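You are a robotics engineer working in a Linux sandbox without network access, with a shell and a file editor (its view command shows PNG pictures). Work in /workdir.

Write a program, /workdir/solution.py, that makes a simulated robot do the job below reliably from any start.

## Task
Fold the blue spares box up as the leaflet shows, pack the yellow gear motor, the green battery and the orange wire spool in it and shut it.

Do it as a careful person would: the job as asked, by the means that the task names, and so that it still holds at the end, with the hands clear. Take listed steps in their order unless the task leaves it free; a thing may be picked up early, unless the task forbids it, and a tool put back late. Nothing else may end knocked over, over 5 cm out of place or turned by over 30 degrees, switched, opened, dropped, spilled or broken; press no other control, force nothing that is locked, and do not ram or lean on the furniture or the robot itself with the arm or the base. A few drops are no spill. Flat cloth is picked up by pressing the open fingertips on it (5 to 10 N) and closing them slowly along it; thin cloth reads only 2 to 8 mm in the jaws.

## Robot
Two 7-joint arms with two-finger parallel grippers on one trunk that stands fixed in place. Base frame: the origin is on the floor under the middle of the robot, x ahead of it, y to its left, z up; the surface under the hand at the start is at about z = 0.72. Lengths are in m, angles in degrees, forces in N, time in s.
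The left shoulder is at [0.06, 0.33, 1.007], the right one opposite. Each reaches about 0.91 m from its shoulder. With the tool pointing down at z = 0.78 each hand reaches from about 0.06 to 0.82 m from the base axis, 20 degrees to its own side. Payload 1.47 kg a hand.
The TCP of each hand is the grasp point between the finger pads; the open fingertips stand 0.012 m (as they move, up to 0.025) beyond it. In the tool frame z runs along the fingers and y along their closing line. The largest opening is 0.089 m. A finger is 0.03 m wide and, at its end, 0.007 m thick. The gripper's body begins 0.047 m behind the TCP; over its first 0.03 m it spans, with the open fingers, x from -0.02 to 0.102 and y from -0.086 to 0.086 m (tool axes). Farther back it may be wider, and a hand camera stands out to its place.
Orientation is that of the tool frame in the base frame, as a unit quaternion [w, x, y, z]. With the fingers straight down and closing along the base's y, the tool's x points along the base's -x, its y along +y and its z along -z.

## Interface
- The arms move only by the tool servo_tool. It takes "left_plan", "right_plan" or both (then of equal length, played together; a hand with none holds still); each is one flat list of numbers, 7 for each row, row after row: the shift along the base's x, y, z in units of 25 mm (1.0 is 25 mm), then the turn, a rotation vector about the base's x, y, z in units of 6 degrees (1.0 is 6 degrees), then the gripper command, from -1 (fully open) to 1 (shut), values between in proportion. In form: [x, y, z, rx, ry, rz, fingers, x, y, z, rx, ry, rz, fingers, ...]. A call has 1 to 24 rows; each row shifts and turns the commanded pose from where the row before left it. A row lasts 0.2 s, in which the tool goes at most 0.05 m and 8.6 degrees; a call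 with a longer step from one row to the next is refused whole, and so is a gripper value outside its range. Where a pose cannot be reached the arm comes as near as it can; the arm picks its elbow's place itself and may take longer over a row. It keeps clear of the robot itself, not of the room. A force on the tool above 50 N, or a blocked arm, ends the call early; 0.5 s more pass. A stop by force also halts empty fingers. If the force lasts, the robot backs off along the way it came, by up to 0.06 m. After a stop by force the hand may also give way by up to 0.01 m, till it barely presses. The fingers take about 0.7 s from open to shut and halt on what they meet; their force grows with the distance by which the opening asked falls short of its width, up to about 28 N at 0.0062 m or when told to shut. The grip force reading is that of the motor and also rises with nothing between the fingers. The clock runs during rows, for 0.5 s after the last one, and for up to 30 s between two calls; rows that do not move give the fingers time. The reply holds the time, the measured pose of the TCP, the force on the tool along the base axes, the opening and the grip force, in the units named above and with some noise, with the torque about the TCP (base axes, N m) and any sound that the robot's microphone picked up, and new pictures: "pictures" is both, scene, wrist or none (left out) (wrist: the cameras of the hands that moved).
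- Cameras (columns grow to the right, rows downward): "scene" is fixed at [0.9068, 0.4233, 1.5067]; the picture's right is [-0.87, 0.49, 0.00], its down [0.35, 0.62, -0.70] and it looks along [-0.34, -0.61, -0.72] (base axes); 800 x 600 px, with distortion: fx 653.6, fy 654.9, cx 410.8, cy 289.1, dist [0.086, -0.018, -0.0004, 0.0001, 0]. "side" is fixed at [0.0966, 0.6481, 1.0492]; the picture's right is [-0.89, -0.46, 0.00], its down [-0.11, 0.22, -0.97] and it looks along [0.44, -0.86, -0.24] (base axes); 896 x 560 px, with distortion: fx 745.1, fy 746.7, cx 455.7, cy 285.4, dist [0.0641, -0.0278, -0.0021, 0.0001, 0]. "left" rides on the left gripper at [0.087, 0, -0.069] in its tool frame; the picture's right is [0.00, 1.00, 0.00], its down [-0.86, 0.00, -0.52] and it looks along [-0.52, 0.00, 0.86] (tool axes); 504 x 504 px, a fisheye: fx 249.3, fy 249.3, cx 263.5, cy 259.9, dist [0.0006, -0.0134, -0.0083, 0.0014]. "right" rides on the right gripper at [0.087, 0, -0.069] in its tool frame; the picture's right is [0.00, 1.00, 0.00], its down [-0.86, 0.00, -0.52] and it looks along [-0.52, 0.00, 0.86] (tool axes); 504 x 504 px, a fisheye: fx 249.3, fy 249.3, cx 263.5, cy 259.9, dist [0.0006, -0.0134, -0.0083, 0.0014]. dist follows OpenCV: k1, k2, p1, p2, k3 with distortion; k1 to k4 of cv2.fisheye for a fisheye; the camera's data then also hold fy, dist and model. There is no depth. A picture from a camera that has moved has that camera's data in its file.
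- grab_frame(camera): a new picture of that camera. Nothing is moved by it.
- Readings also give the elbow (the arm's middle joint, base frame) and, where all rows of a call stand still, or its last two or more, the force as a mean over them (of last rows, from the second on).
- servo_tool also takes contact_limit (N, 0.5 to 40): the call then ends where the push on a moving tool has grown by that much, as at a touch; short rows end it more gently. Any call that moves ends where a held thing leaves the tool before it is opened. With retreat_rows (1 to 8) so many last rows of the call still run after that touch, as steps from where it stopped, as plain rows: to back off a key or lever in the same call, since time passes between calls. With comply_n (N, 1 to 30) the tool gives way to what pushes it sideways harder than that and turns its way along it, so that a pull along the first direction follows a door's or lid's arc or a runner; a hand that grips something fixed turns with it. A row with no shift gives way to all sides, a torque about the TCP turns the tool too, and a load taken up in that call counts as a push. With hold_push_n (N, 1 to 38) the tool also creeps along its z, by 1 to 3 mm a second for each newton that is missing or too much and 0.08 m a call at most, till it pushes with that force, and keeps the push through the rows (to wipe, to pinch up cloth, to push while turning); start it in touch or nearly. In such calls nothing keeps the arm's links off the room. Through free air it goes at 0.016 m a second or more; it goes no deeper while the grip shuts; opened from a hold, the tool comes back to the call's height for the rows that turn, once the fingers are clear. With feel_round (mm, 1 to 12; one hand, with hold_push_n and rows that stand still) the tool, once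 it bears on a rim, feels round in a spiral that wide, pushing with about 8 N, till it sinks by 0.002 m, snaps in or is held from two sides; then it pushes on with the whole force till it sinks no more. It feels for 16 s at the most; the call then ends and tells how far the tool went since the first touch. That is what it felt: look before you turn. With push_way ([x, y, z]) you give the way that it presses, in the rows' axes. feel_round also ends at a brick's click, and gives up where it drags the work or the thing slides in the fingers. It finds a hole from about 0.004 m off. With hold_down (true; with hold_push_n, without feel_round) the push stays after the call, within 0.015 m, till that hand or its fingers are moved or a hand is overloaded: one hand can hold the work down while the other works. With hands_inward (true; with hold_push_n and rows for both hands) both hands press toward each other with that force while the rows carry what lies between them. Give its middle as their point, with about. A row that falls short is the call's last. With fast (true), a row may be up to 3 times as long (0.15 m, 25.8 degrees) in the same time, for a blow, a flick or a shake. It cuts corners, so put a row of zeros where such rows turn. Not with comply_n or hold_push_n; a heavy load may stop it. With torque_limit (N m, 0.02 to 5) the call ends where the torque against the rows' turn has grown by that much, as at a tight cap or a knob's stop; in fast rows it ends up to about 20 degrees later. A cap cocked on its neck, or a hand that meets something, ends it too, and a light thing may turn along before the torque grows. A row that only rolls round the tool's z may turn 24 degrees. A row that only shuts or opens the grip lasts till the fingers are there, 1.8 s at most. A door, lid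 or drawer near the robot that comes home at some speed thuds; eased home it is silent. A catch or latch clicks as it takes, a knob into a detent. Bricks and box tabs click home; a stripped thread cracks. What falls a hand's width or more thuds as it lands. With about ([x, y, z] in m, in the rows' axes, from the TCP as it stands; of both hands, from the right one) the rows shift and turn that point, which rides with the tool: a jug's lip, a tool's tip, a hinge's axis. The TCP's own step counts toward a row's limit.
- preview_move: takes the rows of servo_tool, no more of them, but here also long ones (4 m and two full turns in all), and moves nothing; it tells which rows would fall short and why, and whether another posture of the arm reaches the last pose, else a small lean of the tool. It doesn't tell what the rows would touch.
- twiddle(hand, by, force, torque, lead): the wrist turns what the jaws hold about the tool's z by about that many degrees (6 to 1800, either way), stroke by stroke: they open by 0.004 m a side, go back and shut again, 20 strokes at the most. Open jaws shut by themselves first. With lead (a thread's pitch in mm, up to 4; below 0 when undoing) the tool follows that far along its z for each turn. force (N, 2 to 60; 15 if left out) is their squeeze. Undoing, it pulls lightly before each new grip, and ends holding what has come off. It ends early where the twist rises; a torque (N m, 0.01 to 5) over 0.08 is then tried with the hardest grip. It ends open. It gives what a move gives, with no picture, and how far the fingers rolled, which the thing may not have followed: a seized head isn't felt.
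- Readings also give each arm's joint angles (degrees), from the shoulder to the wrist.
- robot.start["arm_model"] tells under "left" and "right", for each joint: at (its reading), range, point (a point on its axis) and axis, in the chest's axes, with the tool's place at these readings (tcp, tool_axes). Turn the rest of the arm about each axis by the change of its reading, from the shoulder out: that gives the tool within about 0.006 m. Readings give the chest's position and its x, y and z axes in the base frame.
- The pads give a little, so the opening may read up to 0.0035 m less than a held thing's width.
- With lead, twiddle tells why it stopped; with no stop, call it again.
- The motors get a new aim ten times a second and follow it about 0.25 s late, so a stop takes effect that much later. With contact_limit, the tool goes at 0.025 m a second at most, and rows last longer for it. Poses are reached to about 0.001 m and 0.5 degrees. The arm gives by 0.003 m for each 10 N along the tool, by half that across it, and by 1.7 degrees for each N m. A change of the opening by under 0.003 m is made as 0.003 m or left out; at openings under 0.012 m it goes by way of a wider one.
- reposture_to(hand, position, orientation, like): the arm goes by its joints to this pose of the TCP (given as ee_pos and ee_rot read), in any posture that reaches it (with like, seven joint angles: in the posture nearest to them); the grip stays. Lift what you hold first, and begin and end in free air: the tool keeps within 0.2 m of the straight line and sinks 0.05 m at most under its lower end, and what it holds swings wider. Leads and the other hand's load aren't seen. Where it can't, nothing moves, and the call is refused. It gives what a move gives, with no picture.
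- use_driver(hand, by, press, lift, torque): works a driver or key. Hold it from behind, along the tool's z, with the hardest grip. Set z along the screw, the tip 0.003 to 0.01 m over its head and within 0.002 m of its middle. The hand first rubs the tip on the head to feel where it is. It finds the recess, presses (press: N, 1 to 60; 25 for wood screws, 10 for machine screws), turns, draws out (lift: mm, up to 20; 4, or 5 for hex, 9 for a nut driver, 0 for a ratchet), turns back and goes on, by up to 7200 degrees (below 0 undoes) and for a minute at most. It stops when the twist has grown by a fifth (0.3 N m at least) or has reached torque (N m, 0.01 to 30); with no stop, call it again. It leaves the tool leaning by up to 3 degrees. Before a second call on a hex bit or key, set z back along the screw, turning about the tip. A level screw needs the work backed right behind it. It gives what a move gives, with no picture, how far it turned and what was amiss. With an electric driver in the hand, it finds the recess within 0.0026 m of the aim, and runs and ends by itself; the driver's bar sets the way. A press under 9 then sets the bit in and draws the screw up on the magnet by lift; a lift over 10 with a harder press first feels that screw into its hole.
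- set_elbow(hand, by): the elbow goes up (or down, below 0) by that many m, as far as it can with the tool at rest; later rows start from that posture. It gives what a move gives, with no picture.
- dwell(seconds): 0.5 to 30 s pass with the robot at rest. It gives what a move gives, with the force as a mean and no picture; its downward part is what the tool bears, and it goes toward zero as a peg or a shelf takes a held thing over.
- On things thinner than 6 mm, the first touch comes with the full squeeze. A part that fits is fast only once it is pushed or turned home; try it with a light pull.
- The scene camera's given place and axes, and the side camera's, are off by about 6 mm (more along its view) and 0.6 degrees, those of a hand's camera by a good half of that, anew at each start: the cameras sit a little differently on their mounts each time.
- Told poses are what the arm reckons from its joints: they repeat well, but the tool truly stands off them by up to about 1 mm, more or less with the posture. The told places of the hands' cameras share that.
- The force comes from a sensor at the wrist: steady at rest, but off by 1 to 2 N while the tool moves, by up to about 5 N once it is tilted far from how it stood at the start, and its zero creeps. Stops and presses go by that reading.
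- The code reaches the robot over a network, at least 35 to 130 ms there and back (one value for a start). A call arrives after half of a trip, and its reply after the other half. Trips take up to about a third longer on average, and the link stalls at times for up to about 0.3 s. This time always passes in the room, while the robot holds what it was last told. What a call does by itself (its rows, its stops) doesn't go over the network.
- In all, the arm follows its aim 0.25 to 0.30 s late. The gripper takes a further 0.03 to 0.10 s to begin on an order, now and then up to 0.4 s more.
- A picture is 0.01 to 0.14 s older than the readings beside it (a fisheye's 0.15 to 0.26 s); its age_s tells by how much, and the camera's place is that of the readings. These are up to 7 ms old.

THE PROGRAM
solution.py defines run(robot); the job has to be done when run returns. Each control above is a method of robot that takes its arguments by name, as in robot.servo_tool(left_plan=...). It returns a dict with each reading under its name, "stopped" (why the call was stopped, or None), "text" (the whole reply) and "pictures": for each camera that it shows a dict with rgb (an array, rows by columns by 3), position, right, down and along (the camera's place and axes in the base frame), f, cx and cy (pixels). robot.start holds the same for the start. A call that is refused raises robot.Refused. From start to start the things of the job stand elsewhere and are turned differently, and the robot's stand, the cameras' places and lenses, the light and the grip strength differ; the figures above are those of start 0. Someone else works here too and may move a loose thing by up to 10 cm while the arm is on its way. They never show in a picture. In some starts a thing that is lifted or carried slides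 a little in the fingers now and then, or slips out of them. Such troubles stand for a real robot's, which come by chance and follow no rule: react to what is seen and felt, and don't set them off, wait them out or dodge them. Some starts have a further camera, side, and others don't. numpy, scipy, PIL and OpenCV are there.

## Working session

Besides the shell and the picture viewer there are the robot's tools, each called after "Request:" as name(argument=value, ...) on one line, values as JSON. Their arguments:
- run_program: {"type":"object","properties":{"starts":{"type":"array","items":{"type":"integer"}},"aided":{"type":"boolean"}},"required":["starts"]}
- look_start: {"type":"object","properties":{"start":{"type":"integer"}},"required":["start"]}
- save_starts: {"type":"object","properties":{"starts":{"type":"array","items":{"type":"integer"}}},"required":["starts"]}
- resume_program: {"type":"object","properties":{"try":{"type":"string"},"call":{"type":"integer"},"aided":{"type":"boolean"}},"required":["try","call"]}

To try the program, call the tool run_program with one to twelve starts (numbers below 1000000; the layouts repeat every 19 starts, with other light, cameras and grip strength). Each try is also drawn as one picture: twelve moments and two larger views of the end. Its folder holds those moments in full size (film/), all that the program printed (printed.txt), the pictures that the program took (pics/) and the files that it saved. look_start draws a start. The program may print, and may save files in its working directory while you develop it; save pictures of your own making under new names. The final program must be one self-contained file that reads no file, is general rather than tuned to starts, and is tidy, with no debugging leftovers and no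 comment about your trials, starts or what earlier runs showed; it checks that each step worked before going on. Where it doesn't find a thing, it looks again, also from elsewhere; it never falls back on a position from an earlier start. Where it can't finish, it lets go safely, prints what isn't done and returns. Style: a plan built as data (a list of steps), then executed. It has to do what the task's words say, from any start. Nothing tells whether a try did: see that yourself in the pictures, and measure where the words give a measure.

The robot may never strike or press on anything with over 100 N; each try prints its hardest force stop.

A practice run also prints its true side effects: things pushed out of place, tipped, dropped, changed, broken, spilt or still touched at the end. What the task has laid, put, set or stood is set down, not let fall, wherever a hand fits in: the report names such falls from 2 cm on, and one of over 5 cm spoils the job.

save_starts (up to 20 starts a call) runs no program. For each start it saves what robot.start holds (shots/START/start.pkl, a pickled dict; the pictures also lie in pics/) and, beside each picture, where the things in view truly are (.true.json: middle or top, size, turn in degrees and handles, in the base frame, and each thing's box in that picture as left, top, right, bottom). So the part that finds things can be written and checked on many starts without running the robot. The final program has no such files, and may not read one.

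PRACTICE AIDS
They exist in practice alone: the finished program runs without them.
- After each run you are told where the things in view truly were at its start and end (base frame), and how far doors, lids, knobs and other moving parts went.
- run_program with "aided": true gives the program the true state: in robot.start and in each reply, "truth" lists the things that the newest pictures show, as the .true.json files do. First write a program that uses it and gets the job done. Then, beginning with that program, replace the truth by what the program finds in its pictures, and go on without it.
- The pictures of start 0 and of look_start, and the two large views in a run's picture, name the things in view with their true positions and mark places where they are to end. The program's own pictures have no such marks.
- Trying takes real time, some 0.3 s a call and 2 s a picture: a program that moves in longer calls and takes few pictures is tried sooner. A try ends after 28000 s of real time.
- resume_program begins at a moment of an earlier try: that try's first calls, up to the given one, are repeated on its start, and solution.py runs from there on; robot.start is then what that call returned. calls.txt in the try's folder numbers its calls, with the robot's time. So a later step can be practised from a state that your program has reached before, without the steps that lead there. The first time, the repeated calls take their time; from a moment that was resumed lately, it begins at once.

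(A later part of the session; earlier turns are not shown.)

Request:
run_program(starts=[107,108,109,110,111,112,113,114,115,116,117,118])

```text
start 107: the program ran to its end; ended at 1359 s after 793 calls; force stops 0; side effects: none; picture: runs/062_start107/film.png
truly, at the start (base frame, m): blue spares box middle [0.339, 0.118, 0.721], turned -24.0 degrees; yellow gear motor middle [0.431, -0.141, 0.735], turned -178.0 degrees; blue spares box inside top [0.339, 0.119, 0.723], turned -24.0 degrees; green battery middle [0.345, -0.141, 0.733], turned 92.0 degrees; orange wire spool middle [0.258, -0.144, 0.738], turned 92.0 degrees; blue spares box back wall middle [0.373, 0.193, 0.721], turned to -0.0 degrees (shut 90.0, open 0.0); blue spares box right back ear middle [0.465, 0.15, 0.721], turned to 0.0 degrees (shut 90.0, open 0.0); blue spares box lid middle [0.404, 0.263, 0.721], turned to -0.0 degrees (shut 90.0, open 0.0); blue spares box right lid wing middle [0.489, 0.227, 0.721], turned to 0.0 degrees (shut 90.0, open 0.0); picking tray middle [0.343, -0.141, 0.724], turned 92.0 degrees; blue spares box right side middle [0.432, 0.075, 0.721], turned to 0.0 degrees (shut 90.0, open 0.0); blue spares box lid flap middle [0.434, 0.329, 0.721], turned to 0.0 degrees (shut 90.0, open 0.0); blue spares box left back ear middle [0.28, 0.234, 0.721], turned to 0.0 degrees (shut 90.0, open 0.0); blue spares box left lid wing middle [0.322, 0.303, 0.721], turned to 0.0 degrees (shut 90.0, open 0.0); blue spares box left side middle [0.246, 0.16, 0.721], turned to 0.0 degrees (shut 90.0, open 0.0); blue spares box front wall middle [0.304, 0.043, 0.721], turned to -0.0 degrees (shut 90.0, open 0.0)
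truly, at the end (base frame, m): blue spares box middle [0.422, 0.29, 0.721], turned -161.0 degrees; yellow gear motor middle [0.47, 0.304, 0.734], turned -161.0 degrees; blue spares box inside top [0.422, 0.289, 0.723], turned -161.0 degrees; green battery middle [0.377, 0.275, 0.732], turned 108.0 degrees; orange wire spool middle [0.421, 0.291, 0.737], turned 56.0 degrees; picking tray middle [0.343, -0.141, 0.724], turned 92.0 degrees; blue spares box wall top middle [0.403, 0.346, 0.763], turned to 81.9 degrees (shut 90.0, open 0.0); blue spares box left front ear middle [0.455, 0.364, 0.742], turned to 89.5 degrees (shut 90.0, open 0.0); blue spares box front wall middle [0.402, 0.349, 0.742], turned to 89.3 degrees (shut 90.0, open 0.0); blue spares box inner wall middle [0.404, 0.342, 0.743], turned to 97.0 degrees (shut 90.0, open 0.0); blue spares box lid flap middle [0.405, 0.338, 0.74], turned to 83.4 degrees (shut 90.0, open 0.0); blue spares box right front ear middle [0.35, 0.327, 0.742], turned to 89.5 degrees (shut 90.0, open 0.0); blue spares box left side middle [0.499, 0.317, 0.742], turned to 90.5 degrees (shut 90.0, open 0.0); blue spares box left lid wing middle [0.496, 0.31, 0.744], turned to 92.9 degrees (shut 90.0, open 0.0); blue spares box lid middle [0.424, 0.284, 0.759], turned to 96.1 degrees (shut 90.0, open 0.0); box leaflet middle [0.735, 0.043, 0.853], turned -110.0 degrees
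truly, parts that move: blue spares box back wall turns from 90 (shut) to 0 (open) degrees: -0 at the start, -0 to 90.9 on the way, 87.3 at the end; blue spares box right back ear turns from 90 (shut) to 0 (open) degrees: 0 at the start, -68.6 to 164.9 on the way, 90.7 at the end; blue spares box lid turns from 90 (shut) to 0 (open) degrees: -0 at the start, -2.5 to 96.1 on the way, 96.1 at the end; blue spares box right lid wing turns from 90 (shut) to 0 (open) degrees: 0 at the start, 0 to 156.8 on the way, 92.8 at the end; blue spares box right side turns from 90 (shut) to 0 (open) degrees: 0 at the start, 0 to 157.5 on the way, 90.5 at the end; blue spares box lid flap turns from 90 (shut) to 0 (open) degrees: 0 at the start, 0 to 100.3 on the way, 83.4 at the end; blue spares box left back ear turns from 90 (shut) to 0 (open) degrees: 0 at the start, -68.4 to 162.1 on the way, 90.7 at the end; blue spares box left lid wing turns from 90 (shut) to 0 (open) degrees: 0 at the start, 0 to 156.7 on the way, 92.9 at the end

start 108: the program ran to its end; ended at 1262 s after 740 calls; force stops 0; side effects: none; picture: runs/062_start108/film.png
truly, at the start (base frame, m): blue spares box middle [0.499, 0.235, 0.721], turned -60.0 degrees; yellow gear motor middle [0.489, -0.038, 0.735], turned -111.0 degrees; blue spares box inside top [0.501, 0.236, 0.723], turned -60.0 degrees; green battery middle [0.457, -0.118, 0.733], turned 159.0 degrees; orange wire spool middle [0.426, -0.199, 0.738], turned 159.0 degrees; picking tray middle [0.456, -0.12, 0.724], turned 159.0 degrees; blue spares box left front ear middle [0.375, 0.281, 0.721], turned to -0.0 degrees (shut 90.0, open 0.0); blue spares box front wall middle [0.428, 0.194, 0.721], turned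 to -0.0 degrees (shut 90.0, open 0.0); blue spares box wall top middle [0.408, 0.182, 0.721], turned to -0.0 degrees (shut 90.0, open 0.0); blue spares box left side middle [0.448, 0.323, 0.721], turned to 0.0 degrees (shut 90.0, open 0.0); blue spares box inner wall middle [0.387, 0.17, 0.721], turned to 0.0 degrees (shut 90.0, open 0.0); blue spares box left back ear middle [0.518, 0.364, 0.721], turned to 0.0 degrees (shut 90.0, open 0.0); blue spares box right front ear middle [0.478, 0.105, 0.721], turned to -0.0 degrees (shut 90.0, open 0.0); blue spares box back wall middle [0.57, 0.277, 0.721], turned to -0.0 degrees (shut 90.0, open 0.0); blue spares box right side middle [0.551, 0.147, 0.721], turned to 0.0 degrees (shut 90.0, open 0.0); blue spares box left lid wing middle [0.592, 0.396, 0.721], turned to 0.0 degrees (shut 90.0, open 0.0)
truly, at the end (base frame, m): blue spares box middle [0.554, 0.157, 0.721], turned 32.0 degrees; yellow gear motor middle [0.514, 0.133, 0.734], turned -147.0 degrees; blue spares box inside top [0.553, 0.159, 0.723], turned 32.0 degrees; green battery middle [0.595, 0.184, 0.732], turned 122.0 degrees; orange wire spool middle [0.556, 0.158, 0.737], turned 170.0 degrees; picking tray middle [0.456, -0.12, 0.724], turned 159.0 degrees; blue spares box left front ear middle [0.537, 0.078, 0.742], turned to 89.5 degrees (shut 90.0, open 0.0); blue spares box left side middle [0.485, 0.115, 0.742], turned to 90.2 degrees (shut 90.0, open 0.0); blue spares box left lid wing middle [0.486, 0.122, 0.744], turned to 92.5 degrees (shut 90.0, open 0.0); blue spares box wall top middle [0.585, 0.108, 0.763], turned to 82.3 degrees (shut 90.0, open 0.0); blue spares box front wall middle [0.587, 0.105, 0.742], turned to 89.3 degrees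 (shut 90.0, open 0.0); blue spares box inner wall middle [0.583, 0.111, 0.743], turned to 96.6 degrees (shut 90.0, open 0.0); blue spares box lid flap middle [0.58, 0.115, 0.74], turned to 83.3 degrees (shut 90.0, open 0.0); blue spares box lid middle [0.55, 0.163, 0.759], turned to 96.1 degrees (shut 90.0, open 0.0); blue spares box left back ear middle [0.474, 0.176, 0.742], turned to 90.4 degrees (shut 90.0, open 0.0); blue spares box right back ear middle [0.573, 0.237, 0.742], turned to 90.5 degrees (shut 90.0, open 0.0)
truly, parts that move: blue spares box left front ear turns from 90 (shut) to 0 (open) degrees: -0 at the start, -50.5 to 149.7 on the way, 89.5 at the end; blue spares box front wall turns from 90 (shut) to 0 (open) degrees: -0 at the start, -0 to 91.5 on the way, 89.3 at the end; blue spares box wall top turns from 90 (shut) to 0 (open) degrees: -0 at the start, -0.5 to 98.2 on the way, 82.3 at the end; blue spares box left side turns from 90 (shut) to 0 (open) degrees: 0 at the start, 0 to 152 on the way, 90.2 at the end; blue spares box inner wall turns from 90 (shut) to 0 (open) degrees: 0 at the start, -0.2 to 107.6 on the way, 96.6 at the end; blue spares box left back ear turns from 90 (shut) to 0 (open) degrees: 0 at the start, -50.4 to 160.9 on the way, 90.4 at the end; blue spares box right front ear turns from 90 (shut) to 0 (open) degrees: -0 at the start, -56.3 to 153.4 on the way, 89.5 at the end; blue spares box back wall turns from 90 (shut) to 0 (open) degrees: -0 at the start, -0.1 to 90.9 on the way, 87.2 at the end

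start 109: the program ran to its end; ended at 1342 s after 781 calls; force stops 0; side effects: none; picture: runs/062_start109/film.png
truly, at the start (base frame, m): blue spares box middle [0.511, 0.142, 0.721], turned -44.0 degrees; yellow gear motor middle [0.545, -0.076, 0.735], turned -58.0 degrees; blue spares box inside top [0.512, 0.143, 0.723], turned -44.0 degrees; green battery middle [0.589, -0.15, 0.733], turned -148.0 degrees; orange wire spool middle [0.634, -0.224, 0.738], turned -148.0 degrees; picking tray middle [0.59, -0.152, 0.724], turned -148.0 degrees; blue spares box left side middle [0.438, 0.213, 0.721], turned to 0.0 degrees (shut 90.0, open 0.0); blue spares box back wall middle [0.568, 0.201, 0.721], turned to -0.0 degrees (shut 90.0, open 0.0); blue spares box left back ear middle [0.495, 0.271, 0.721], turned to 0.0 degrees (shut 90.0, open 0.0); blue spares box front wall middle [0.454, 0.083, 0.721], turned to -0.0 degrees (shut 90.0, open 0.0); blue spares box left front ear middle [0.379, 0.152, 0.721], turned to -0.0 degrees (shut 90.0, open 0.0); blue spares box wall top middle [0.437, 0.065, 0.721], turned to -0.0 degrees (shut 90.0, open 0.0); blue spares box inner wall middle [0.421, 0.049, 0.721], turned to 0.0 degrees (shut 90.0, open 0.0); blue spares box right side middle [0.584, 0.07, 0.721], turned to 0.0 degrees (shut 90.0, open 0.0); blue spares box lid middle [0.622, 0.256, 0.721], turned to -0.0 degrees (shut 90.0, open 0.0); blue spares box left lid wing middle [0.558, 0.322, 0.721], turned to 0.0 degrees (shut 90.0, open 0.0)
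truly, at the end (base frame, m): blue spares box middle [0.44, 0.173, 0.721], turned 0.0 degrees; yellow gear motor middle [0.39, 0.173, 0.734], turned 0.0 degrees; blue spares box inside top [0.44, 0.175, 0.723], turned 0.0 degrees; green battery middle [0.488, 0.174, 0.732], turned -90.0 degrees; orange wire spool middle [0.44, 0.174, 0.737], turned -144.0 degrees; picking tray middle [0.59, -0.152, 0.724], turned -148.0 degrees; blue spares box wall top middle [0.44, 0.114, 0.763], turned to 82.5 degrees (shut 90.0, open 0.0); blue spares box front wall middle [0.44, 0.111, 0.742], turned to 89.3 degrees (shut 90.0, open 0.0); blue spares box left front ear middle [0.384, 0.114, 0.742], turned to 89.5 degrees (shut 90.0, open 0.0); blue spares box inner wall middle [0.44, 0.118, 0.743], turned to 96.4 degrees (shut 90.0, open 0.0); blue spares box lid flap middle [0.44, 0.123, 0.74], turned to 83.4 degrees (shut 90.0, open 0.0); blue spares box right front ear middle [0.496, 0.115, 0.742], turned to 89.5 degrees (shut 90.0, open 0.0); blue spares box lid middle [0.44, 0.18, 0.759], turned to 96.0 degrees (shut 90.0, open 0.0); blue spares box left side middle [0.358, 0.173, 0.742], turned to 90.2 degrees (shut 90.0, open 0.0); blue spares box left lid wing middle [0.364, 0.178, 0.744], turned to 93.6 degrees (shut 90.0, open 0.0); blue spares box right side middle [0.521, 0.173, 0.742], turned to 90.3 degrees (shut 90.0, open 0.0)
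truly, parts that move: blue spares box left side turns from 90 (shut) to 0 (open) degrees: 0 at the start, 0 to 149.4 on the way, 90.2 at the end; blue spares box back wall turns from 90 (shut) to 0 (open) degrees: -0 at the start, -0 to 90.9 on the way, 87.3 at the end; blue spares box left back ear turns from 90 (shut) to 0 (open) degrees: 0 at the start, -40.5 to 161.6 on the way, 90.8 at the end; blue spares box front wall turns from 90 (shut) to 0 (open) degrees: -0 at the start, -0 to 91.2 on the way, 89.3 at the end; blue spares box left front ear turns from 90 (shut) to 0 (open) degrees: -0 at the start, -40.6 to 148.8 on the way, 89.5 at the end; blue spares box wall top turns from 90 (shut) to 0 (open) degrees: -0 at the start, -0.6 to 98.4 on the way, 82.5 at the end; blue spares box inner wall turns from 90 (shut) to 0 (open) degrees: 0 at the start, -0.3 to 108.1 on the way, 96.4 at the end; blue spares box right side turns from 90 (shut) to 0 (open) degrees: 0 at the start, 0 to 155.2 on the way, 90.3 at the end

start 110: the program ran to its end; ended at 830 s after 503 calls; force stops 0; side effects: none; picture: runs/062_start110/film.png
truly, at the start (base frame, m): blue spares box middle [0.517, 0.193, 0.721], turned 99.0 degrees; yellow gear motor middle [0.497, -0.051, 0.735], turned -41.0 degrees; blue spares box inside top [0.515, 0.193, 0.723], turned 99.0 degrees; green battery middle [0.561, -0.109, 0.733], turned -131.0 degrees; orange wire spool middle [0.626, -0.167, 0.738], turned -131.0 degrees; picking tray middle [0.562, -0.111, 0.724], turned -131.0 degrees; blue spares box back wall middle [0.436, 0.181, 0.721], turned to -0.0 degrees (shut 90.0, open 0.0); blue spares box lid middle [0.36, 0.169, 0.721], turned to -0.0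 degrees (shut 90.0, open 0.0); blue spares box right back ear middle [0.421, 0.282, 0.721], turned to 0.0 degrees (shut 90.0, open 0.0); blue spares box right lid wing middle [0.343, 0.26, 0.721], turned to 0.0 degrees (shut 90.0, open 0.0); blue spares box left back ear middle [0.452, 0.08, 0.721], turned to 0.0 degrees (shut 90.0, open 0.0); blue spares box left lid wing middle [0.371, 0.078, 0.721], turned to 0.0 degrees (shut 90.0, open 0.0); blue spares box right side middle [0.502, 0.294, 0.721], turned to 0.0 degrees (shut 90.0, open 0.0); blue spares box lid flap middle [0.288, 0.159, 0.721], turned to -0.0 degrees (shut 90.0, open 0.0); blue spares box left side middle [0.532, 0.092, 0.721], turned to -0.0 degrees (shut 90.0, open 0.0); blue spares box front wall middle [0.599, 0.205, 0.721], turned to -0.0 degrees (shut 90.0, open 0.0)
truly, at the end (base frame, m): blue spares box middle [0.447, 0.161, 0.722], turned -6.0 degrees; yellow gear motor middle [0.497, -0.051, 0.735], turned -41.0 degrees; blue spares box inside top [0.447, 0.163, 0.723], turned -6.0 degrees; green battery middle [0.561, -0.109, 0.733], turned -131.0 degrees; orange wire spool middle [0.626, -0.167, 0.738], turned -131.0 degrees; blue spares box inner wall middle [0.435, 0.058, 0.766], turned to -0.9 degrees (shut 90.0, open 0.0); blue spares box wall top middle [0.436, 0.063, 0.743], turned to 52.3 degrees (shut 90.0, open 0.0); picking tray middle [0.562, -0.111, 0.724], turned -131.0 degrees; blue spares box front wall middle [0.438, 0.082, 0.731], turned to 26.5 degrees (shut 90.0, open 0.0); blue spares box lid flap middle [0.473, 0.392, 0.722], turned to -0.0 degrees (shut 90.0, open 0.0); blue spares box right front ear middle [0.496, 0.096, 0.742], turned to 86.6 degrees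 (shut 90.0, open 0.0); blue spares box left front ear middle [0.385, 0.11, 0.742], turned to 90.7 degrees (shut 90.0, open 0.0); blue spares box left lid wing middle [0.374, 0.333, 0.722], turned to 0.2 degrees (shut 90.0, open 0.0); blue spares box lid middle [0.465, 0.32, 0.722], turned to -0.1 degrees (shut 90.0, open 0.0); blue spares box right side middle [0.528, 0.152, 0.742], turned to 89.9 degrees (shut 90.0, open 0.0); blue spares box left side middle [0.366, 0.171, 0.742], turned to 89.6 degrees (shut 90.0, open 0.0)
truly, parts that move: blue spares box back wall turns from 90 (shut) to 0 (open) degrees: -0 at the start, -0 to 0.3 on the way, 0 at the end; blue spares box lid turns from 90 (shut) to 0 (open) degrees: -0 at the start, -0.1 to -0 on the way, -0.1 at the end; blue spares box right back ear turns from 90 (shut) to 0 (open) degrees: 0 at the start, -49.2 to 163.4 on the way, 95.5 at the end; blue spares box right lid wing turns from 90 (shut) to 0 (open) degrees: 0 at the start, 0 to 0.4 on the way, 0.3 at the end; blue spares box left back ear turns from 90 (shut) to 0 (open) degrees: 0 at the start, -48.2 to 163.5 on the way, 96.4 at the end; blue spares box left lid wing turns from 90 (shut) to 0 (open) degrees: 0 at the start, 0 to 0.2 on the way, 0.2 at the end; blue spares box right side turns from 90 (shut) to 0 (open) degrees: 0 at the start, 0 to 151.7 on the way, 89.9 at the end; blue spares box lid flap turns from 90 (shut) to 0 (open) degrees: -0 at the start, -0 to -0 on the way, -0 at the end
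roll the front wall over and lock it: the tabs did not click home
roll the front wall over and lock it: the edge of the flap was not felt
roll the front wall over and lock it: the edge of the flap was not felt
roll the front wall over and lock it: the edge of the flap was not felt
Stopped because the edge of the flap was not felt. Not done: roll the front wall over and lock it; fold the back wall up; lay the lid back; fold the right wing; fold the left wing; fold the tuck; stand the back wall up again; pack the yellow gear motor; pack the green battery; pack the orange wire spool; shut the lid

start 111: the program ran to its end; ended at 1264 s after 745 calls; force stops 0; side effects: none; picture: runs/062_start111/film.png
truly, at the start (base frame, m): blue spares box middle [0.495, 0.174, 0.721], turned 36.0 degrees; yellow gear motor middle [0.381, -0.097, 0.735], turned -18.0 degrees; blue spares box inside top [0.494, 0.176, 0.723], turned 36.0 degrees; green battery middle [0.462, -0.125, 0.733], turned -108.0 degrees; orange wire spool middle [0.545, -0.152, 0.738], turned -108.0 degrees; picking tray middle [0.464, -0.126, 0.724], turned -108.0 degrees; blue spares box back wall middle [0.447, 0.241, 0.721], turned to -0.0 degrees (shut 90.0, open 0.0); blue spares box left back ear middle [0.365, 0.18, 0.721], turned to 0.0 degrees (shut 90.0, open 0.0); blue spares box left side middle [0.413, 0.114, 0.721], turned to 0.0 degrees (shut 90.0, open 0.0); blue spares box left lid wing middle [0.326, 0.251, 0.721], turned to 0.0 degrees (shut 90.0, open 0.0); blue spares box lid middle [0.402, 0.303, 0.721], turned to -0.0 degrees (shut 90.0, open 0.0); blue spares box front wall middle [0.544, 0.108, 0.721], turned to -0.0 degrees (shut 90.0, open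 0.0); blue spares box left front ear middle [0.462, 0.047, 0.721], turned to -0.0 degrees (shut 90.0, open 0.0); blue spares box right back ear middle [0.53, 0.3, 0.721], turned to 0.0 degrees (shut 90.0, open 0.0); blue spares box right side middle [0.578, 0.234, 0.721], turned to 0.0 degrees (shut 90.0, open 0.0); blue spares box wall top middle [0.558, 0.088, 0.721], turned to -0.0 degrees (shut 90.0, open 0.0)
truly, at the end (base frame, m): blue spares box middle [0.545, 0.065, 0.721], turned 23.0 degrees; yellow gear motor middle [0.499, 0.045, 0.734], turned 22.0 degrees; blue spares box inside top [0.544, 0.066, 0.723], turned 23.0 degrees; green battery middle [0.591, 0.084, 0.732], turned -68.0 degrees; orange wire spool middle [0.545, 0.065, 0.737], turned -111.0 degrees; picking tray middle [0.464, -0.126, 0.724], turned -108.0 degrees; blue spares box left front ear middle [0.516, -0.011, 0.742], turned to 89.5 degrees (shut 90.0, open 0.0); blue spares box wall top middle [0.567, 0.011, 0.763], turned to 83.0 degrees (shut 90.0, open 0.0); blue spares box left side middle [0.47, 0.033, 0.742], turned to 90.1 degrees (shut 90.0, open 0.0); blue spares box left lid wing middle [0.472, 0.04, 0.744], turned to 92.2 degrees (shut 90.0, open 0.0); blue spares box front wall middle [0.569, 0.008, 0.742], turned to 89.3 degrees (shut 90.0, open 0.0); blue spares box inner wall middle [0.566, 0.014, 0.743], turned to 96.0 degrees (shut 90.0, open 0.0); blue spares box lid flap middle [0.564, 0.018, 0.74], turned to 83.4 degrees (shut 90.0, open 0.0); blue spares box lid middle [0.542, 0.071, 0.759], turned to 96.0 degrees (shut 90.0, open 0.0); blue spares box left back ear middle [0.469, 0.096, 0.742], turned to 90.7 degrees (shut 90.0, open 0.0); blue spares box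 right front ear middle [0.619, 0.032, 0.742], turned to 89.5 degrees (shut 90.0, open 0.0)
truly, parts that move: blue spares box back wall turns from 90 (shut) to 0 (open) degrees: -0 at the start, -0.1 to 91 on the way, 87.3 at the end; blue spares box left back ear turns from 90 (shut) to 0 (open) degrees: 0 at the start, -49.2 to 164.3 on the way, 90.7 at the end; blue spares box left side turns from 90 (shut) to 0 (open) degrees: 0 at the start, 0 to 151.8 on the way, 90.1 at the end; blue spares box left lid wing turns from 90 (shut) to 0 (open) degrees: 0 at the start, 0 to 156.1 on the way, 92.2 at the end; blue spares box lid turns from 90 (shut) to 0 (open) degrees: -0 at the start, -3.5 to 96 on the way, 96 at the end; blue spares box front wall turns from 90 (shut) to 0 (open) degrees: -0 at the start, -0 to 91.3 on the way, 89.3 at the end; blue spares box left front ear turns from 90 (shut) to 0 (open) degrees: -0 at the start, -49.2 to 153.9 on the way, 89.5 at the end; blue spares box right back ear turns from 90 (shut) to 0 (open) degrees: 0 at the start, -58 to 164.3 on the way, 93.2 at the end

start 112: the program ran to its end; ended at 1348 s after 777 calls; force stops 0; side effects: none; picture: runs/062_start112/film.png
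truly, at the start (base frame, m): blue spares box middle [0.452, 0.123, 0.721], turned 111.0 degrees; yellow gear motor middle [0.353, -0.284, 0.735], turned 70.0 degrees; blue spares box inside top [0.45, 0.122, 0.723], turned 111.0 degrees; green battery middle [0.385, -0.204, 0.733], turned -20.0 degrees; orange wire spool middle [0.415, -0.123, 0.738], turned -20.0 degrees; blue spares box front wall middle [0.529, 0.152, 0.721], turned to -0.0 degrees (shut 90.0, open 0.0); blue spares box wall top middle [0.551, 0.161, 0.721], turned to -0.0 degrees (shut 90.0, open 0.0); blue spares box left front ear middle [0.567, 0.058, 0.721], turned to -0.0 degrees (shut 90.0, open 0.0); blue spares box inner wall middle [0.573, 0.169, 0.721], turned to 0.0 degrees (shut 90.0, open 0.0); blue spares box left side middle [0.488, 0.027, 0.721], turned to 0.0 degrees (shut 90.0, open 0.0); box leaflet middle [0.725, -0.018, 0.853], turned -102.0 degrees; blue spares box right front ear middle [0.494, 0.248, 0.721], turned to -0.0 degrees (shut 90.0, open 0.0); picking tray middle [0.385, -0.202, 0.724], turned -20.0 degrees; blue spares box back wall middle [0.375, 0.094, 0.721], turned to -0.0 degrees (shut 90.0, open 0.0); blue spares box right side middle [0.416, 0.218, 0.721], turned to 0.0 degrees (shut 90.0, open 0.0); blue spares box left back ear middle [0.412, -0.001, 0.721], turned to 0.0 degrees (shut 90.0, open 0.0)
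truly, at the end (base frame, m): blue spares box middle [0.541, 0.047, 0.721], turned -5.0 degrees; yellow gear motor middle [0.491, 0.054, 0.734], turned -5.0 degrees; blue spares box inside top [0.541, 0.049, 0.723], turned -5.0 degrees; green battery middle [0.591, 0.044, 0.732], turned 85.0 degrees; orange wire spool middle [0.544, 0.05, 0.737], turned -23.0 degrees; picking tray middle [0.385, -0.202, 0.724], turned -20.0 degrees; blue spares box wall top middle [0.536, -0.011, 0.763], turned to 82.0 degrees (shut 90.0, open 0.0); blue spares box left front ear middle [0.48, -0.006, 0.742], turned to 89.5 degrees (shut 90.0, open 0.0); blue spares box front wall middle [0.535, -0.014, 0.742], turned to 89.3 degrees (shut 90.0, open 0.0); blue spares box inner wall middle [0.536, -0.007, 0.743], turned to 96.9 degrees (shut 90.0, open 0.0); blue spares box lid flap middle [0.537, -0.003, 0.74], turned to 83.8 degrees (shut 90.0, open 0.0); blue spares box right front ear middle [0.591, -0.016, 0.742], turned to 89.5 degrees (shut 90.0, open 0.0); blue spares box left side middle [0.46, 0.054, 0.742], turned to 90.2 degrees (shut 90.0, open 0.0); blue spares box left lid wing middle [0.465, 0.059, 0.744], turned to 91.7 degrees (shut 90.0, open 0.0); blue spares box lid middle [0.542, 0.054, 0.759], turned to 95.7 degrees (shut 90.0, open 0.0); box leaflet middle [0.725, -0.018, 0.853], turned -102.0 degrees
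truly, parts that move: blue spares box front wall turns from 90 (shut) to 0 (open) degrees: -0 at the start, -0.1 to 91.2 on the way, 89.3 at the end; blue spares box wall top turns from 90 (shut) to 0 (open) degrees: -0 at the start, -0.8 to 98.2 on the way, 82 at the end; blue spares box left front ear turns from 90 (shut) to 0 (open) degrees: -0 at the start, -52.1 to 151 on the way, 89.5 at the end; blue spares box inner wall turns from 90 (shut) to 0 (open) degrees: 0 at the start, -0.4 to 108 on the way, 96.9 at the end; blue spares box left side turns from 90 (shut) to 0 (open) degrees: 0 at the start, 0 to 152.6 on the way, 90.2 at the end; blue spares box right front ear turns from 90 (shut) to 0 (open) degrees: -0 at the start, -49.8 to 152 on the way, 89.5 at the end; blue spares box back wall turns from 90 (shut) to 0 (open) degrees: -0 at the start, -0.4 to 91 on the way, 87.6 at the end; blue spares box right side turns from 90 (shut) to 0 (open) degrees: 0 at the start, 0 to 151.8 on the way, 90.1 at the end

start 113: the program ran to its end; ended at 1448 s after 820 calls; force stops 0; side effects: none; picture: runs/062_start113/film.png
truly, at the start (base frame, m): blue spares box middle [0.394, 0.276, 0.721], turned -44.0 degrees; yellow gear motor middle [0.267, 0.053, 0.735], turned -22.0 degrees; blue spares box inside top [0.396, 0.277, 0.723], turned -44.0 degrees; green battery middle [0.346, 0.019, 0.733], turned -112.0 degrees; orange wire spool middle [0.427, -0.014, 0.738], turned -112.0 degrees; picking tray middle [0.348, 0.018, 0.724], turned -112.0 degrees; box leaflet middle [0.676, 0.106, 0.853], turned -96.0 degrees; blue spares box right front ear middle [0.409, 0.145, 0.721], turned to -0.0 degrees (shut 90.0, open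 0.0); blue spares box lid middle [0.506, 0.39, 0.721], turned to -0.0 degrees (shut 90.0, open 0.0); blue spares box left lid wing middle [0.442, 0.456, 0.721], turned to 0.0 degrees (shut 90.0, open 0.0); blue spares box lid flap middle [0.557, 0.442, 0.721], turned to 0.0 degrees (shut 90.0, open 0.0); blue spares box back wall middle [0.452, 0.335, 0.721], turned to -0.0 degrees (shut 90.0, open 0.0); blue spares box left back ear middle [0.379, 0.405, 0.721], turned to 0.0 degrees (shut 90.0, open 0.0); blue spares box right lid wing middle [0.573, 0.327, 0.721], turned to 0.0 degrees (shut 90.0, open 0.0); blue spares box right side middle [0.467, 0.204, 0.721], turned to 0.0 degrees (shut 90.0, open 0.0); blue spares box right back ear middle [0.524, 0.263, 0.721], turned to 0.0 degrees (shut 90.0, open 0.0)
truly, at the end (base frame, m): blue spares box middle [0.44, 0.323, 0.721], turned 16.0 degrees; yellow gear motor middle [0.392, 0.312, 0.734], turned 17.0 degrees; blue spares box inside top [0.44, 0.325, 0.723], turned 16.0 degrees; green battery middle [0.487, 0.34, 0.732], turned -73.0 degrees; orange wire spool middle [0.439, 0.326, 0.737], turned -28.0 degrees; picking tray middle [0.348, 0.018, 0.724], turned -112.0 degrees; blue spares box back wall middle [0.422, 0.383, 0.742], turned to 87.3 degrees (shut 90.0, open 0.0); blue spares box right back ear middle [0.479, 0.395, 0.742], turned to 90.6 degrees (shut 90.0, open 0.0); blue spares box wall top middle [0.457, 0.267, 0.763], turned to 81.9 degrees (shut 90.0, open 0.0); blue spares box left front ear middle [0.403, 0.251, 0.742], turned to 89.5 degrees (shut 90.0, open 0.0); box leaflet middle [0.677, 0.105, 0.853], turned -96.0 degrees; blue spares box left back ear middle [0.368, 0.362,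 0.742], turned to 90.8 degrees (shut 90.0, open 0.0); blue spares box front wall middle [0.458, 0.264, 0.742], turned to 89.3 degrees (shut 90.0, open 0.0); blue spares box inner wall middle [0.456, 0.271, 0.743], turned to 97.0 degrees (shut 90.0, open 0.0); blue spares box lid middle [0.438, 0.33, 0.759], turned to 96.0 degrees (shut 90.0, open 0.0); blue spares box lid flap middle [0.454, 0.275, 0.74], turned to 83.5 degrees (shut 90.0, open 0.0)
truly, parts that move: blue spares box right front ear turns from 90 (shut) to 0 (open) degrees: -0 at the start, -55.8 to 148 on the way, 89.5 at the end; blue spares box lid turns from 90 (shut) to 0 (open) degrees: -0 at the start, -3.4 to 96 on the way, 96 at the end; blue spares box left lid wing turns from 90 (shut) to 0 (open) degrees: 0 at the start, 0 to 158.4 on the way, 93.8 at the end; blue spares box lid flap turns from 90 (shut) to 0 (open) degrees: 0 at the start, 0 to 98.7 on the way, 83.5 at the end; blue spares box back wall turns from 90 (shut) to 0 (open) degrees: -0 at the start, -0.4 to 90.9 on the way, 87.3 at the end; blue spares box left back ear turns from 90 (shut) to 0 (open) degrees: 0 at the start, -70.1 to 163.8 on the way, 90.8 at the end; blue spares box right lid wing turns from 90 (shut) to 0 (open) degrees: 0 at the start, 0 to 158.1 on the way, 92.9 at the end; blue spares box right side turns from 90 (shut) to 0 (open) degrees: 0 at the start, 0 to 153.7 on the way, 90.1 at the end

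start 114: the program ran to its end; ended at 1359 s after 798 calls; force stops 0; side effects: none; picture: runs/062_start114/film.png
truly, at the start (base frame, m): blue spares box middle [0.554, 0.058, 0.721], turned 180.0 degrees; yellow gear motor middle [0.482, -0.351, 0.735], turned 15.0 degrees; blue spares box inside top [0.554, 0.056, 0.723], turned 180.0 degrees; green battery middle [0.566, -0.33, 0.733], turned -75.0 degrees; orange wire spool middle [0.65, -0.308, 0.738], turned -75.0 degrees; blue spares box right side middle [0.452, 0.058, 0.721], turned to 0.0 degrees (shut 90.0, open 0.0); blue spares box right back ear middle [0.452, -0.023, 0.721], turned to 0.0 degrees (shut 90.0, open 0.0); picking tray middle [0.568, -0.33, 0.724], turned -75.0 degrees; blue spares box right front ear middle [0.453, 0.142, 0.721], turned to -0.0 degrees (shut 90.0, open 0.0); blue spares box right lid wing middle [0.461, -0.104, 0.721], turned to 0.0 degrees (shut 90.0, open 0.0); blue spares box back wall middle [0.554, -0.025, 0.721], turned to -0.0 degrees (shut 90.0, open 0.0); blue spares box front wall middle [0.554, 0.14, 0.721], turned to -0.0 degrees (shut 90.0, open 0.0); blue spares box wall top middle [0.555, 0.164, 0.721], turned to -0.0 degrees (shut 90.0, open 0.0); blue spares box lid flap middle [0.553, -0.174, 0.721], turned to 0.0 degrees (shut 90.0, open 0.0); blue spares box lid middle [0.553, -0.102, 0.721], turned to -0.0 degrees (shut 90.0, open 0.0); blue spares box inner wall middle [0.555, 0.187, 0.721], turned to 0.0 degrees (shut 90.0, open 0.0)
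truly, at the end (base frame, m): blue spares box middle [0.567, -0.143, 0.721], turned 3.0 degrees; yellow gear motor middle [0.519, -0.142, 0.734], turned 3.0 degrees; blue spares box inside top [0.567, -0.141, 0.723], turned 3.0 degrees; green battery middle [0.618, -0.137, 0.732], turned -87.0 degrees; orange wire spool middle [0.568, -0.139, 0.737], turned -83.0 degrees; blue spares box left front ear middle [0.515, -0.204, 0.742], turned to 89.5 degrees (shut 90.0, open 0.0); blue spares box wall top middle [0.57, -0.201, 0.763], turned to 83.7 degrees (shut 90.0, open 0.0); picking tray middle [0.567, -0.333, 0.724], turned -76.0 degrees; blue spares box left side middle [0.486, -0.147, 0.742], turned to 90.5 degrees (shut 90.0, open 0.0); blue spares box left lid wing middle [0.491, -0.142, 0.744], turned to 92.3 degrees (shut 90.0, open 0.0); blue spares box front wall middle [0.57, -0.205, 0.742], turned to 89.3 degrees (shut 90.0, open 0.0); blue spares box inner wall middle [0.57, -0.198, 0.743], turned to 95.2 degrees (shut 90.0, open 0.0); blue spares box lid flap middle [0.57, -0.193, 0.74], turned to 83.8 degrees (shut 90.0, open 0.0); blue spares box lid middle [0.567, -0.136, 0.759], turned to 95.7 degrees (shut 90.0, open 0.0); blue spares box right front ear middle [0.626, -0.198, 0.742], turned to 89.5 degrees (shut 90.0, open 0.0); blue spares box left back ear middle [0.506, -0.089, 0.742], turned to 93.1 degrees (shut 90.0, open 0.0)
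truly, parts that move: blue spares box right side turns from 90 (shut) to 0 (open) degrees: 0 at the start, 0 to 155.2 on the way, 90.4 at the end; blue spares box right back ear turns from 90 (shut) to 0 (open) degrees: 0 at the start, -61.1 to 165.1 on the way, 96.4 at the end; blue spares box right front ear turns from 90 (shut) to 0 (open) degrees: -0 at the start, -61.2 to 154 on the way, 89.5 at the end; blue spares box right lid wing turns from 90 (shut) to 0 (open) degrees: 0 at the start, 0 to 157.3 on the way, 93.3 at the end; blue spares box back wall turns from 90 (shut) to 0 (open) degrees: -0 at the start, -0.3 to 90.9 on the way, 87.6 at the end; blue spares box front wall turns from 90 (shut) to 0 (open) degrees: -0 at the start, -0 to 91.5 on the way, 89.3 at the end; blue spares box wall top turns from 90 (shut) to 0 (open) degrees: -0 at the start, -0.7 to 98.4 on the way, 83.7 at the end; blue spares box lid flap turns from 90 (shut) to 0 (open) degrees: 0 at the start, 0 to 107.2 on the way, 83.8 at the end
pack the orange wire spool: the fingers did not shut on the orange wire spool

start 115: the program ran to its end; ended at 1353 s after 780 calls; force stops 0; side effects: none; picture: runs/062_start115/film.png
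truly, at the start (base frame, m): blue spares box middle [0.404, 0.122, 0.721], turned 5.0 degrees; yellow gear motor middle [0.504, -0.145, 0.735], turned -154.0 degrees; blue spares box inside top [0.404, 0.123, 0.723], turned 5.0 degrees; green battery middle [0.426, -0.182, 0.733], turned 116.0 degrees; orange wire spool middle [0.348, -0.22, 0.738], turned 116.0 degrees; blue spares box right back ear middle [0.499, 0.212, 0.721], turned to 0.0 degrees (shut 90.0, open 0.0); blue spares box right side middle [0.506, 0.131, 0.721], turned to 0.0 degrees (shut 90.0, open 0.0); blue spares box right lid wing middle [0.482, 0.291, 0.721], turned to 0.0 degrees (shut 90.0, open 0.0); box leaflet middle [0.703, 0.026, 0.853], turned -90.0 degrees; blue spares box back wall middle [0.397, 0.204, 0.721], turned to -0.0 degrees (shut 90.0, open 0.0); blue spares box right front ear middle [0.513, 0.047, 0.721], turned to -0.0 degrees (shut 90.0, open 0.0); blue spares box lid middle [0.39, 0.28, 0.721], turned to -0.0 degrees (shut 90.0, open 0.0); blue spares box front wall middle [0.411, 0.04, 0.721], turned to -0.0 degrees (shut 90.0, open 0.0); blue spares box wall top middle [0.413, 0.016, 0.721], turned to -0.0 degrees (shut 90.0, open 0.0); blue spares box lid flap middle [0.384, 0.353, 0.721], turned to 0.0 degrees (shut 90.0, open 0.0); blue spares box inner wall middle [0.415, -0.007, 0.721], turned to 0.0 degrees (shut 90.0, open 0.0)
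truly, at the end (base frame, m): blue spares box middle [0.451, 0.171, 0.721], turned 3.0 degrees; yellow gear motor middle [0.404, 0.173, 0.734], turned -176.0 degrees; blue spares box inside top [0.451, 0.173, 0.723], turned 3.0 degrees; green battery middle [0.499, 0.177, 0.732], turned 94.0 degrees; orange wire spool middle [0.451, 0.173, 0.737], turned 119.0 degrees; picking tray middle [0.424, -0.183, 0.724], turned 116.0 degrees; blue spares box wall top middle [0.455, 0.112, 0.763], turned to 83.0 degrees (shut 90.0, open 0.0); blue spares box left front ear middle [0.399, 0.109, 0.742], turned to 89.5 degrees (shut 90.0, open 0.0); blue spares box front wall middle [0.455, 0.109, 0.742], turned to 89.3 degrees (shut 90.0, open 0.0); blue spares box inner wall middle [0.454, 0.116, 0.743], turned to 96.0 degrees (shut 90.0, open 0.0); blue spares box lid flap middle [0.454, 0.121, 0.74], turned to 83.6 degrees (shut 90.0, open 0.0); blue spares box right front ear middle [0.51, 0.116, 0.742], turned to 89.5 degrees (shut 90.0, open 0.0); box leaflet middle [0.703, 0.026, 0.853], turned -90.0 degrees; blue spares box lid middle [0.451, 0.178, 0.759], turned to 95.9 degrees (shut 90.0, open 0.0); blue spares box left side middle [0.37, 0.166, 0.742], turned to 90.2 degrees (shut 90.0, open 0.0); blue spares box left lid wing middle [0.374, 0.172, 0.744], turned to 91.4 degrees (shut 90.0, open 0.0)
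truly, parts that move: blue spares box right back ear turns from 90 (shut) to 0 (open) degrees: 0 at the start, -68.5 to 163.5 on the way, 91 at the end; blue spares box right side turns from 90 (shut) to 0 (open) degrees: 0 at the start, 0 to 157.5 on the way, 90.2 at the end; blue spares box right lid wing turns from 90 (shut) to 0 (open) degrees: 0 at the start, 0 to 158.7 on the way, 94 at the end; blue spares box back wall turns from 90 (shut) to 0 (open) degrees: -0 at the start, -0.1 to 90.9 on the way, 87.3 at the end; blue spares box right front ear turns from 90 (shut) to 0 (open) degrees: -0 at the start, -68.5 to 149.9 on the way, 89.5 at the end; blue spares box lid turns from 90 (shut) to 0 (open) degrees: -0 at the start, -3.5 to 95.9 on the way, 95.9 at the end; blue spares box front wall turns from 90 (shut) to 0 (open) degrees: -0 at the start, -0 to 91.4 on the way, 89.3 at the end; blue spares box wall top turns from 90 (shut) to 0 (open) degrees: -0 at the start, -0.8 to 98.4 on the way, 83 at the end

start 116: the program ran to its end; ended at 1285 s after 741 calls; force stops 0; side effects: none; picture: runs/062_start116/film.png
truly, at the start (base frame, m): blue spares box middle [0.482, 0.108, 0.721], turned 54.0 degrees; yellow gear motor middle [0.618, -0.111, 0.735], turned -169.0 degrees; blue spares box inside top [0.481, 0.109, 0.723], turned 54.0 degrees; green battery middle [0.534, -0.126, 0.733], turned 101.0 degrees; orange wire spool middle [0.448, -0.142, 0.738], turned 101.0 degrees; blue spares box back wall middle [0.416, 0.156, 0.721], turned to -0.0 degrees (shut 90.0, open 0.0); blue spares box left back ear middle [0.356, 0.074, 0.721], turned to 0.0 degrees (shut 90.0, open 0.0); blue spares box right back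 ear middle [0.476, 0.238, 0.721], turned to 0.0 degrees (shut 90.0, open 0.0); blue spares box lid middle [0.354, 0.202, 0.721], turned to -0.0 degrees (shut 90.0, open 0.0); blue spares box left side middle [0.422, 0.025, 0.721], turned to 0.0 degrees (shut 90.0, open 0.0); blue spares box right side middle [0.542, 0.19, 0.721], turned to 0.0 degrees (shut 90.0, open 0.0); blue spares box front wall middle [0.549, 0.059, 0.721], turned to -0.0 degrees (shut 90.0, open 0.0); blue spares box left lid wing middle [0.297, 0.129, 0.721], turned to 0.0 degrees (shut 90.0, open 0.0); blue spares box right lid wing middle [0.406, 0.277, 0.721], turned to 0.0 degrees (shut 90.0, open 0.0); blue spares box wall top middle [0.568, 0.045, 0.721], turned to -0.0 degrees (shut 90.0, open 0.0); blue spares box left front ear middle [0.49, -0.024, 0.721], turned to -0.0 degrees (shut 90.0, open 0.0)
truly, at the end (base frame, m): blue spares box middle [0.574, 0.07, 0.721], turned 26.0 degrees; yellow gear motor middle [0.53, 0.051, 0.734], turned -153.0 degrees; blue spares box inside top [0.574, 0.072, 0.723], turned 26.0 degrees; green battery middle [0.618, 0.095, 0.732], turned 117.0 degrees; orange wire spool middle [0.576, 0.073, 0.737], turned 97.0 degrees; picking tray middle [0.532, -0.126, 0.724], turned 101.0 degrees; blue spares box left front ear middle [0.55, -0.007, 0.742], turned to 89.5 degrees (shut 90.0, open 0.0); blue spares box left side middle [0.501, 0.034, 0.742], turned to 89.9 degrees (shut 90.0, open 0.0); blue spares box left lid wing middle [0.504, 0.041, 0.744], turned to 91.8 degrees (shut 90.0, open 0.0); blue spares box wall top middle [0.6, 0.018, 0.763], turned to 82.0 degrees (shut 90.0, open 0.0); blue spares box front wall middle [0.602, 0.015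, 0.742], turned to 89.3 degrees (shut 90.0, open 0.0); blue spares box inner wall middle [0.599, 0.021, 0.743], turned to 96.9 degrees (shut 90.0, open 0.0); blue spares box lid flap middle [0.597, 0.025, 0.74], turned to 84.0 degrees (shut 90.0, open 0.0); blue spares box lid middle [0.571, 0.076, 0.759], turned to 95.6 degrees (shut 90.0, open 0.0); blue spares box left back ear middle [0.497, 0.096, 0.742], turned to 93.0 degrees (shut 90.0, open 0.0); blue spares box right front ear middle [0.65, 0.043, 0.742], turned to 89.5 degrees (shut 90.0, open 0.0)
truly, parts that move: blue spares box back wall turns from 90 (shut) to 0 (open) degrees: -0 at the start, -0.2 to 90.9 on the way, 87.7 at the end; blue spares box left back ear turns from 90 (shut) to 0 (open) degrees: 0 at the start, -52 to 163.8 on the way, 93 at the end; blue spares box right back ear turns from 90 (shut) to 0 (open) degrees: 0 at the start, -54.7 to 161.7 on the way, 91.3 at the end; blue spares box lid turns from 90 (shut) to 0 (open) degrees: -0 at the start, -1.6 to 95.6 on the way, 95.6 at the end; blue spares box left side turns from 90 (shut) to 0 (open) degrees: 0 at the start, 0 to 152.5 on the way, 89.9 at the end; blue spares box right side turns from 90 (shut) to 0 (open) degrees: 0 at the start, 0 to 153.4 on the way, 89.8 at the end; blue spares box front wall turns from 90 (shut) to 0 (open) degrees: -0 at the start, -0 to 91.4 on the way, 89.3 at the end; blue spares box left lid wing turns from 90 (shut) to 0 (open) degrees: 0 at the start, 0 to 155.1 on the way, 91.8 at the end

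start 117: the program ran to its end; ended at 1317 s after 750 calls; force stops 0; side effects: none; picture: runs/062_start117/film.png
truly, at the start (base frame, m): blue spares box middle [0.444, 0.013, 0.721], turned -54.0 degrees; yellow gear motor middle [0.548, -0.174, 0.735], turned -103.0 degrees; blue spares box inside top [0.445, 0.014, 0.723], turned -54.0 degrees; green battery middle [0.526, -0.257, 0.733], turned 167.0 degrees; orange wire spool middle [0.506, -0.341, 0.738], turned 167.0 degrees; blue spares box back wall middle [0.51, 0.062, 0.721], turned to -0.0 degrees (shut 90.0, open 0.0); blue spares box right side middle [0.504, -0.069, 0.721], turned to 0.0 degrees (shut 90.0, open 0.0); blue spares box front wall middle [0.377, -0.035, 0.721], turned to -0.0 degrees (shut 90.0, open 0.0); blue spares box right back ear middle [0.57, -0.021, 0.721], turned to 0.0 degrees (shut 90.0, open 0.0); blue spares box left side middle [0.383, 0.096, 0.721], turned to 0.0 degrees (shut 90.0, open 0.0); blue spares box wall top middle [0.358, -0.05, 0.721], turned to -0.0 degrees (shut 90.0, open 0.0); blue spares box right front ear middle [0.436, -0.119, 0.721], turned to -0.0 degrees (shut 90.0, open 0.0); blue spares box left back ear middle [0.449, 0.143, 0.721], turned to 0.0 degrees (shut 90.0, open 0.0); picking tray middle [0.526, -0.259, 0.724], turned 167.0 degrees; blue spares box inner wall middle [0.339, -0.063, 0.721], turned to 0.0 degrees (shut 90.0, open 0.0); blue spares box lid middle [0.572, 0.107, 0.721], turned to -0.0 degrees (shut 90.0, open 0.0)
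truly, at the end (base frame, m): blue spares box middle [0.521, 0.011, 0.721], turned 22.0 degrees; yellow gear motor middle [0.475, -0.007, 0.734], turned -158.0 degrees; blue spares box inside top [0.521, 0.013, 0.723], turned 22.0 degrees; green battery middle [0.566, 0.029, 0.732], turned 112.0 degrees; orange wire spool middle [0.523, 0.012, 0.737], turned 160.0 degrees; picking tray middle [0.526, -0.259, 0.724], turned 167.0 degrees; blue spares box left front ear middle [0.492, -0.064, 0.742], turned to 89.5 degrees (shut 90.0, open 0.0); blue spares box wall top middle [0.543, -0.043, 0.763], turned to 83.1 degrees (shut 90.0, open 0.0); blue spares box left side middle [0.446, -0.02, 0.742], turned to 90.0 degrees (shut 90.0, open 0.0); blue spares box front wall middle [0.545, -0.046, 0.742], turned to 89.3 degrees (shut 90.0, open 0.0); blue spares box left lid wing middle [0.449, -0.013, 0.744], turned to 92.2 degrees (shut 90.0, open 0.0); blue spares box inner wall middle [0.542, -0.039, 0.743], turned to 95.8 degrees (shut 90.0, open 0.0); blue spares box lid flap middle [0.54, -0.036, 0.74], turned to 84.4 degrees (shut 90.0, open 0.0); blue spares box lid middle [0.519, 0.017, 0.759], turned to 95.2 degrees (shut 90.0, open 0.0); blue spares box right front ear middle [0.595, -0.022, 0.742], turned to 89.5 degrees (shut 90.0, open 0.0); blue spares box left back ear middle [0.446, 0.04, 0.742], turned to 96.4 degrees (shut 90.0, open 0.0)
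truly, parts that move: blue spares box back wall turns from 90 (shut) to 0 (open) degrees: -0 at the start, -0 to 91.1 on the way, 88.1 at the end; blue spares box right side turns from 90 (shut) to 0 (open) degrees: 0 at the start, 0 to 157.5 on the way, 90.4 at the end; blue spares box front wall turns from 90 (shut) to 0 (open) degrees: -0 at the start, -0 to 91.3 on the way, 89.3 at the end; blue spares box right back ear turns from 90 (shut) to 0 (open) degrees: 0 at the start, -68.4 to 161.1 on the way, 94.4 at the end; blue spares box left side turns from 90 (shut) to 0 (open) degrees: 0 at the start, 0 to 150.8 on the way, 90 at the end; blue spares box wall top turns from 90 (shut) to 0 (open) degrees: -0 at the start, -0.8 to 98.2 on the way, 83.1 at the end; blue spares box right front ear turns from 90 (shut) to 0 (open) degrees: -0 at the start, -68.4 to 153.5 on the way, 89.5 at the end; blue spares box left back ear turns from 90 (shut) to 0 (open) degrees: 0 at the start, -45.7 to 168 on the way, 96.4 at the end

start 118: the program ran to its end; ended at 1273 s after 726 calls; force stops 0; side effects: none; picture: runs/062_start118/film.png
truly, at the start (base frame, m): blue spares box middle [0.489, 0.028, 0.721], turned 43.0 degrees; yellow gear motor middle [0.61, -0.225, 0.735], turned -180.0 degrees; blue spares box inside top [0.488, 0.03, 0.723], turned 43.0 degrees; green battery middle [0.524, -0.223, 0.733], turned 90.0 degrees; orange wire spool middle [0.437, -0.224, 0.738], turned 90.0 degrees; blue spares box back wall middle [0.433, 0.088, 0.721], turned to -0.0 degrees (shut 90.0, open 0.0); blue spares box left back ear middle [0.359, 0.017, 0.721], turned to 0.0 degrees (shut 90.0, open 0.0); blue spares box left side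 middle [0.415, -0.042, 0.721], turned to 0.0 degrees (shut 90.0, open 0.0); blue spares box right back ear middle [0.507, 0.158, 0.721], turned to 0.0 degrees (shut 90.0, open 0.0); blue spares box right side middle [0.564, 0.099, 0.721], turned to 0.0 degrees (shut 90.0, open 0.0); blue spares box lid middle [0.38, 0.144, 0.721], turned to -0.0 degrees (shut 90.0, open 0.0); blue spares box front wall middle [0.546, -0.031, 0.721], turned to -0.0 degrees (shut 90.0, open 0.0); blue spares box wall top middle [0.562, -0.049, 0.721], turned to -0.0 degrees (shut 90.0, open 0.0); blue spares box left lid wing middle [0.311, 0.082, 0.721], turned to 0.0 degrees (shut 90.0, open 0.0); blue spares box right lid wing middle [0.445, 0.209, 0.721], turned to 0.0 degrees (shut 90.0, open 0.0); picking tray middle [0.522, -0.223, 0.724], turned 90.0 degrees
truly, at the end (base frame, m): blue spares box middle [0.542, 0.069, 0.721], turned 29.0 degrees; yellow gear motor middle [0.499, 0.048, 0.734], turned -151.0 degrees; blue spares box inside top [0.541, 0.07, 0.723], turned 29.0 degrees; green battery middle [0.584, 0.096, 0.732], turned 119.0 degrees; orange wire spool middle [0.541, 0.073, 0.737], turned 89.0 degrees; picking tray middle [0.522, -0.223, 0.724], turned 90.0 degrees; blue spares box left front ear middle [0.521, -0.01, 0.742], turned to 89.5 degrees (shut 90.0, open 0.0); blue spares box left side middle [0.47, 0.029, 0.742], turned to 89.8 degrees (shut 90.0, open 0.0); blue spares box left lid wing middle [0.473, 0.036, 0.744], turned to 93.1 degrees (shut 90.0, open 0.0); blue spares box wall top middle [0.57, 0.018, 0.763], turned to 81.9 degrees (shut 90.0, open 0.0); blue spares box front wall middle [0.572, 0.015, 0.742], turned to 89.3 degrees (shut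 90.0, open 0.0); blue spares box inner wall middle [0.568, 0.021, 0.743], turned to 97.0 degrees (shut 90.0, open 0.0); blue spares box lid flap middle [0.566, 0.025, 0.74], turned to 83.8 degrees (shut 90.0, open 0.0); blue spares box lid middle [0.538, 0.075, 0.759], turned to 95.7 degrees (shut 90.0, open 0.0); blue spares box left back ear middle [0.463, 0.091, 0.742], turned to 91.8 degrees (shut 90.0, open 0.0); blue spares box right front ear middle [0.619, 0.045, 0.742], turned to 89.5 degrees (shut 90.0, open 0.0)
truly, parts that move: blue spares box back wall turns from 90 (shut) to 0 (open) degrees: -0 at the start, -0.2 to 90.9 on the way, 87.6 at the end; blue spares box left back ear turns from 90 (shut) to 0 (open) degrees: 0 at the start, -50.5 to 164.4 on the way, 91.8 at the end; blue spares box left side turns from 90 (shut) to 0 (open) degrees: 0 at the start, 0 to 152 on the way, 89.8 at the end; blue spares box right back ear turns from 90 (shut) to 0 (open) degrees: 0 at the start, -68.1 to 165.2 on the way, 92.4 at the end; blue spares box right side turns from 90 (shut) to 0 (open) degrees: 0 at the start, 0 to 157.4 on the way, 89.9 at the end; blue spares box lid turns from 90 (shut) to 0 (open) degrees: -0 at the start, -1.8 to 95.7 on the way, 95.7 at the end; blue spares box front wall turns from 90 (shut) to 0 (open) degrees: -0 at the start, -0 to 91.2 on the way, 89.3 at the end; blue spares box wall top turns from 90 (shut) to 0 (open) degrees: -0 at the start, -0.7 to 98 on the way, 81.9 at the end
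```

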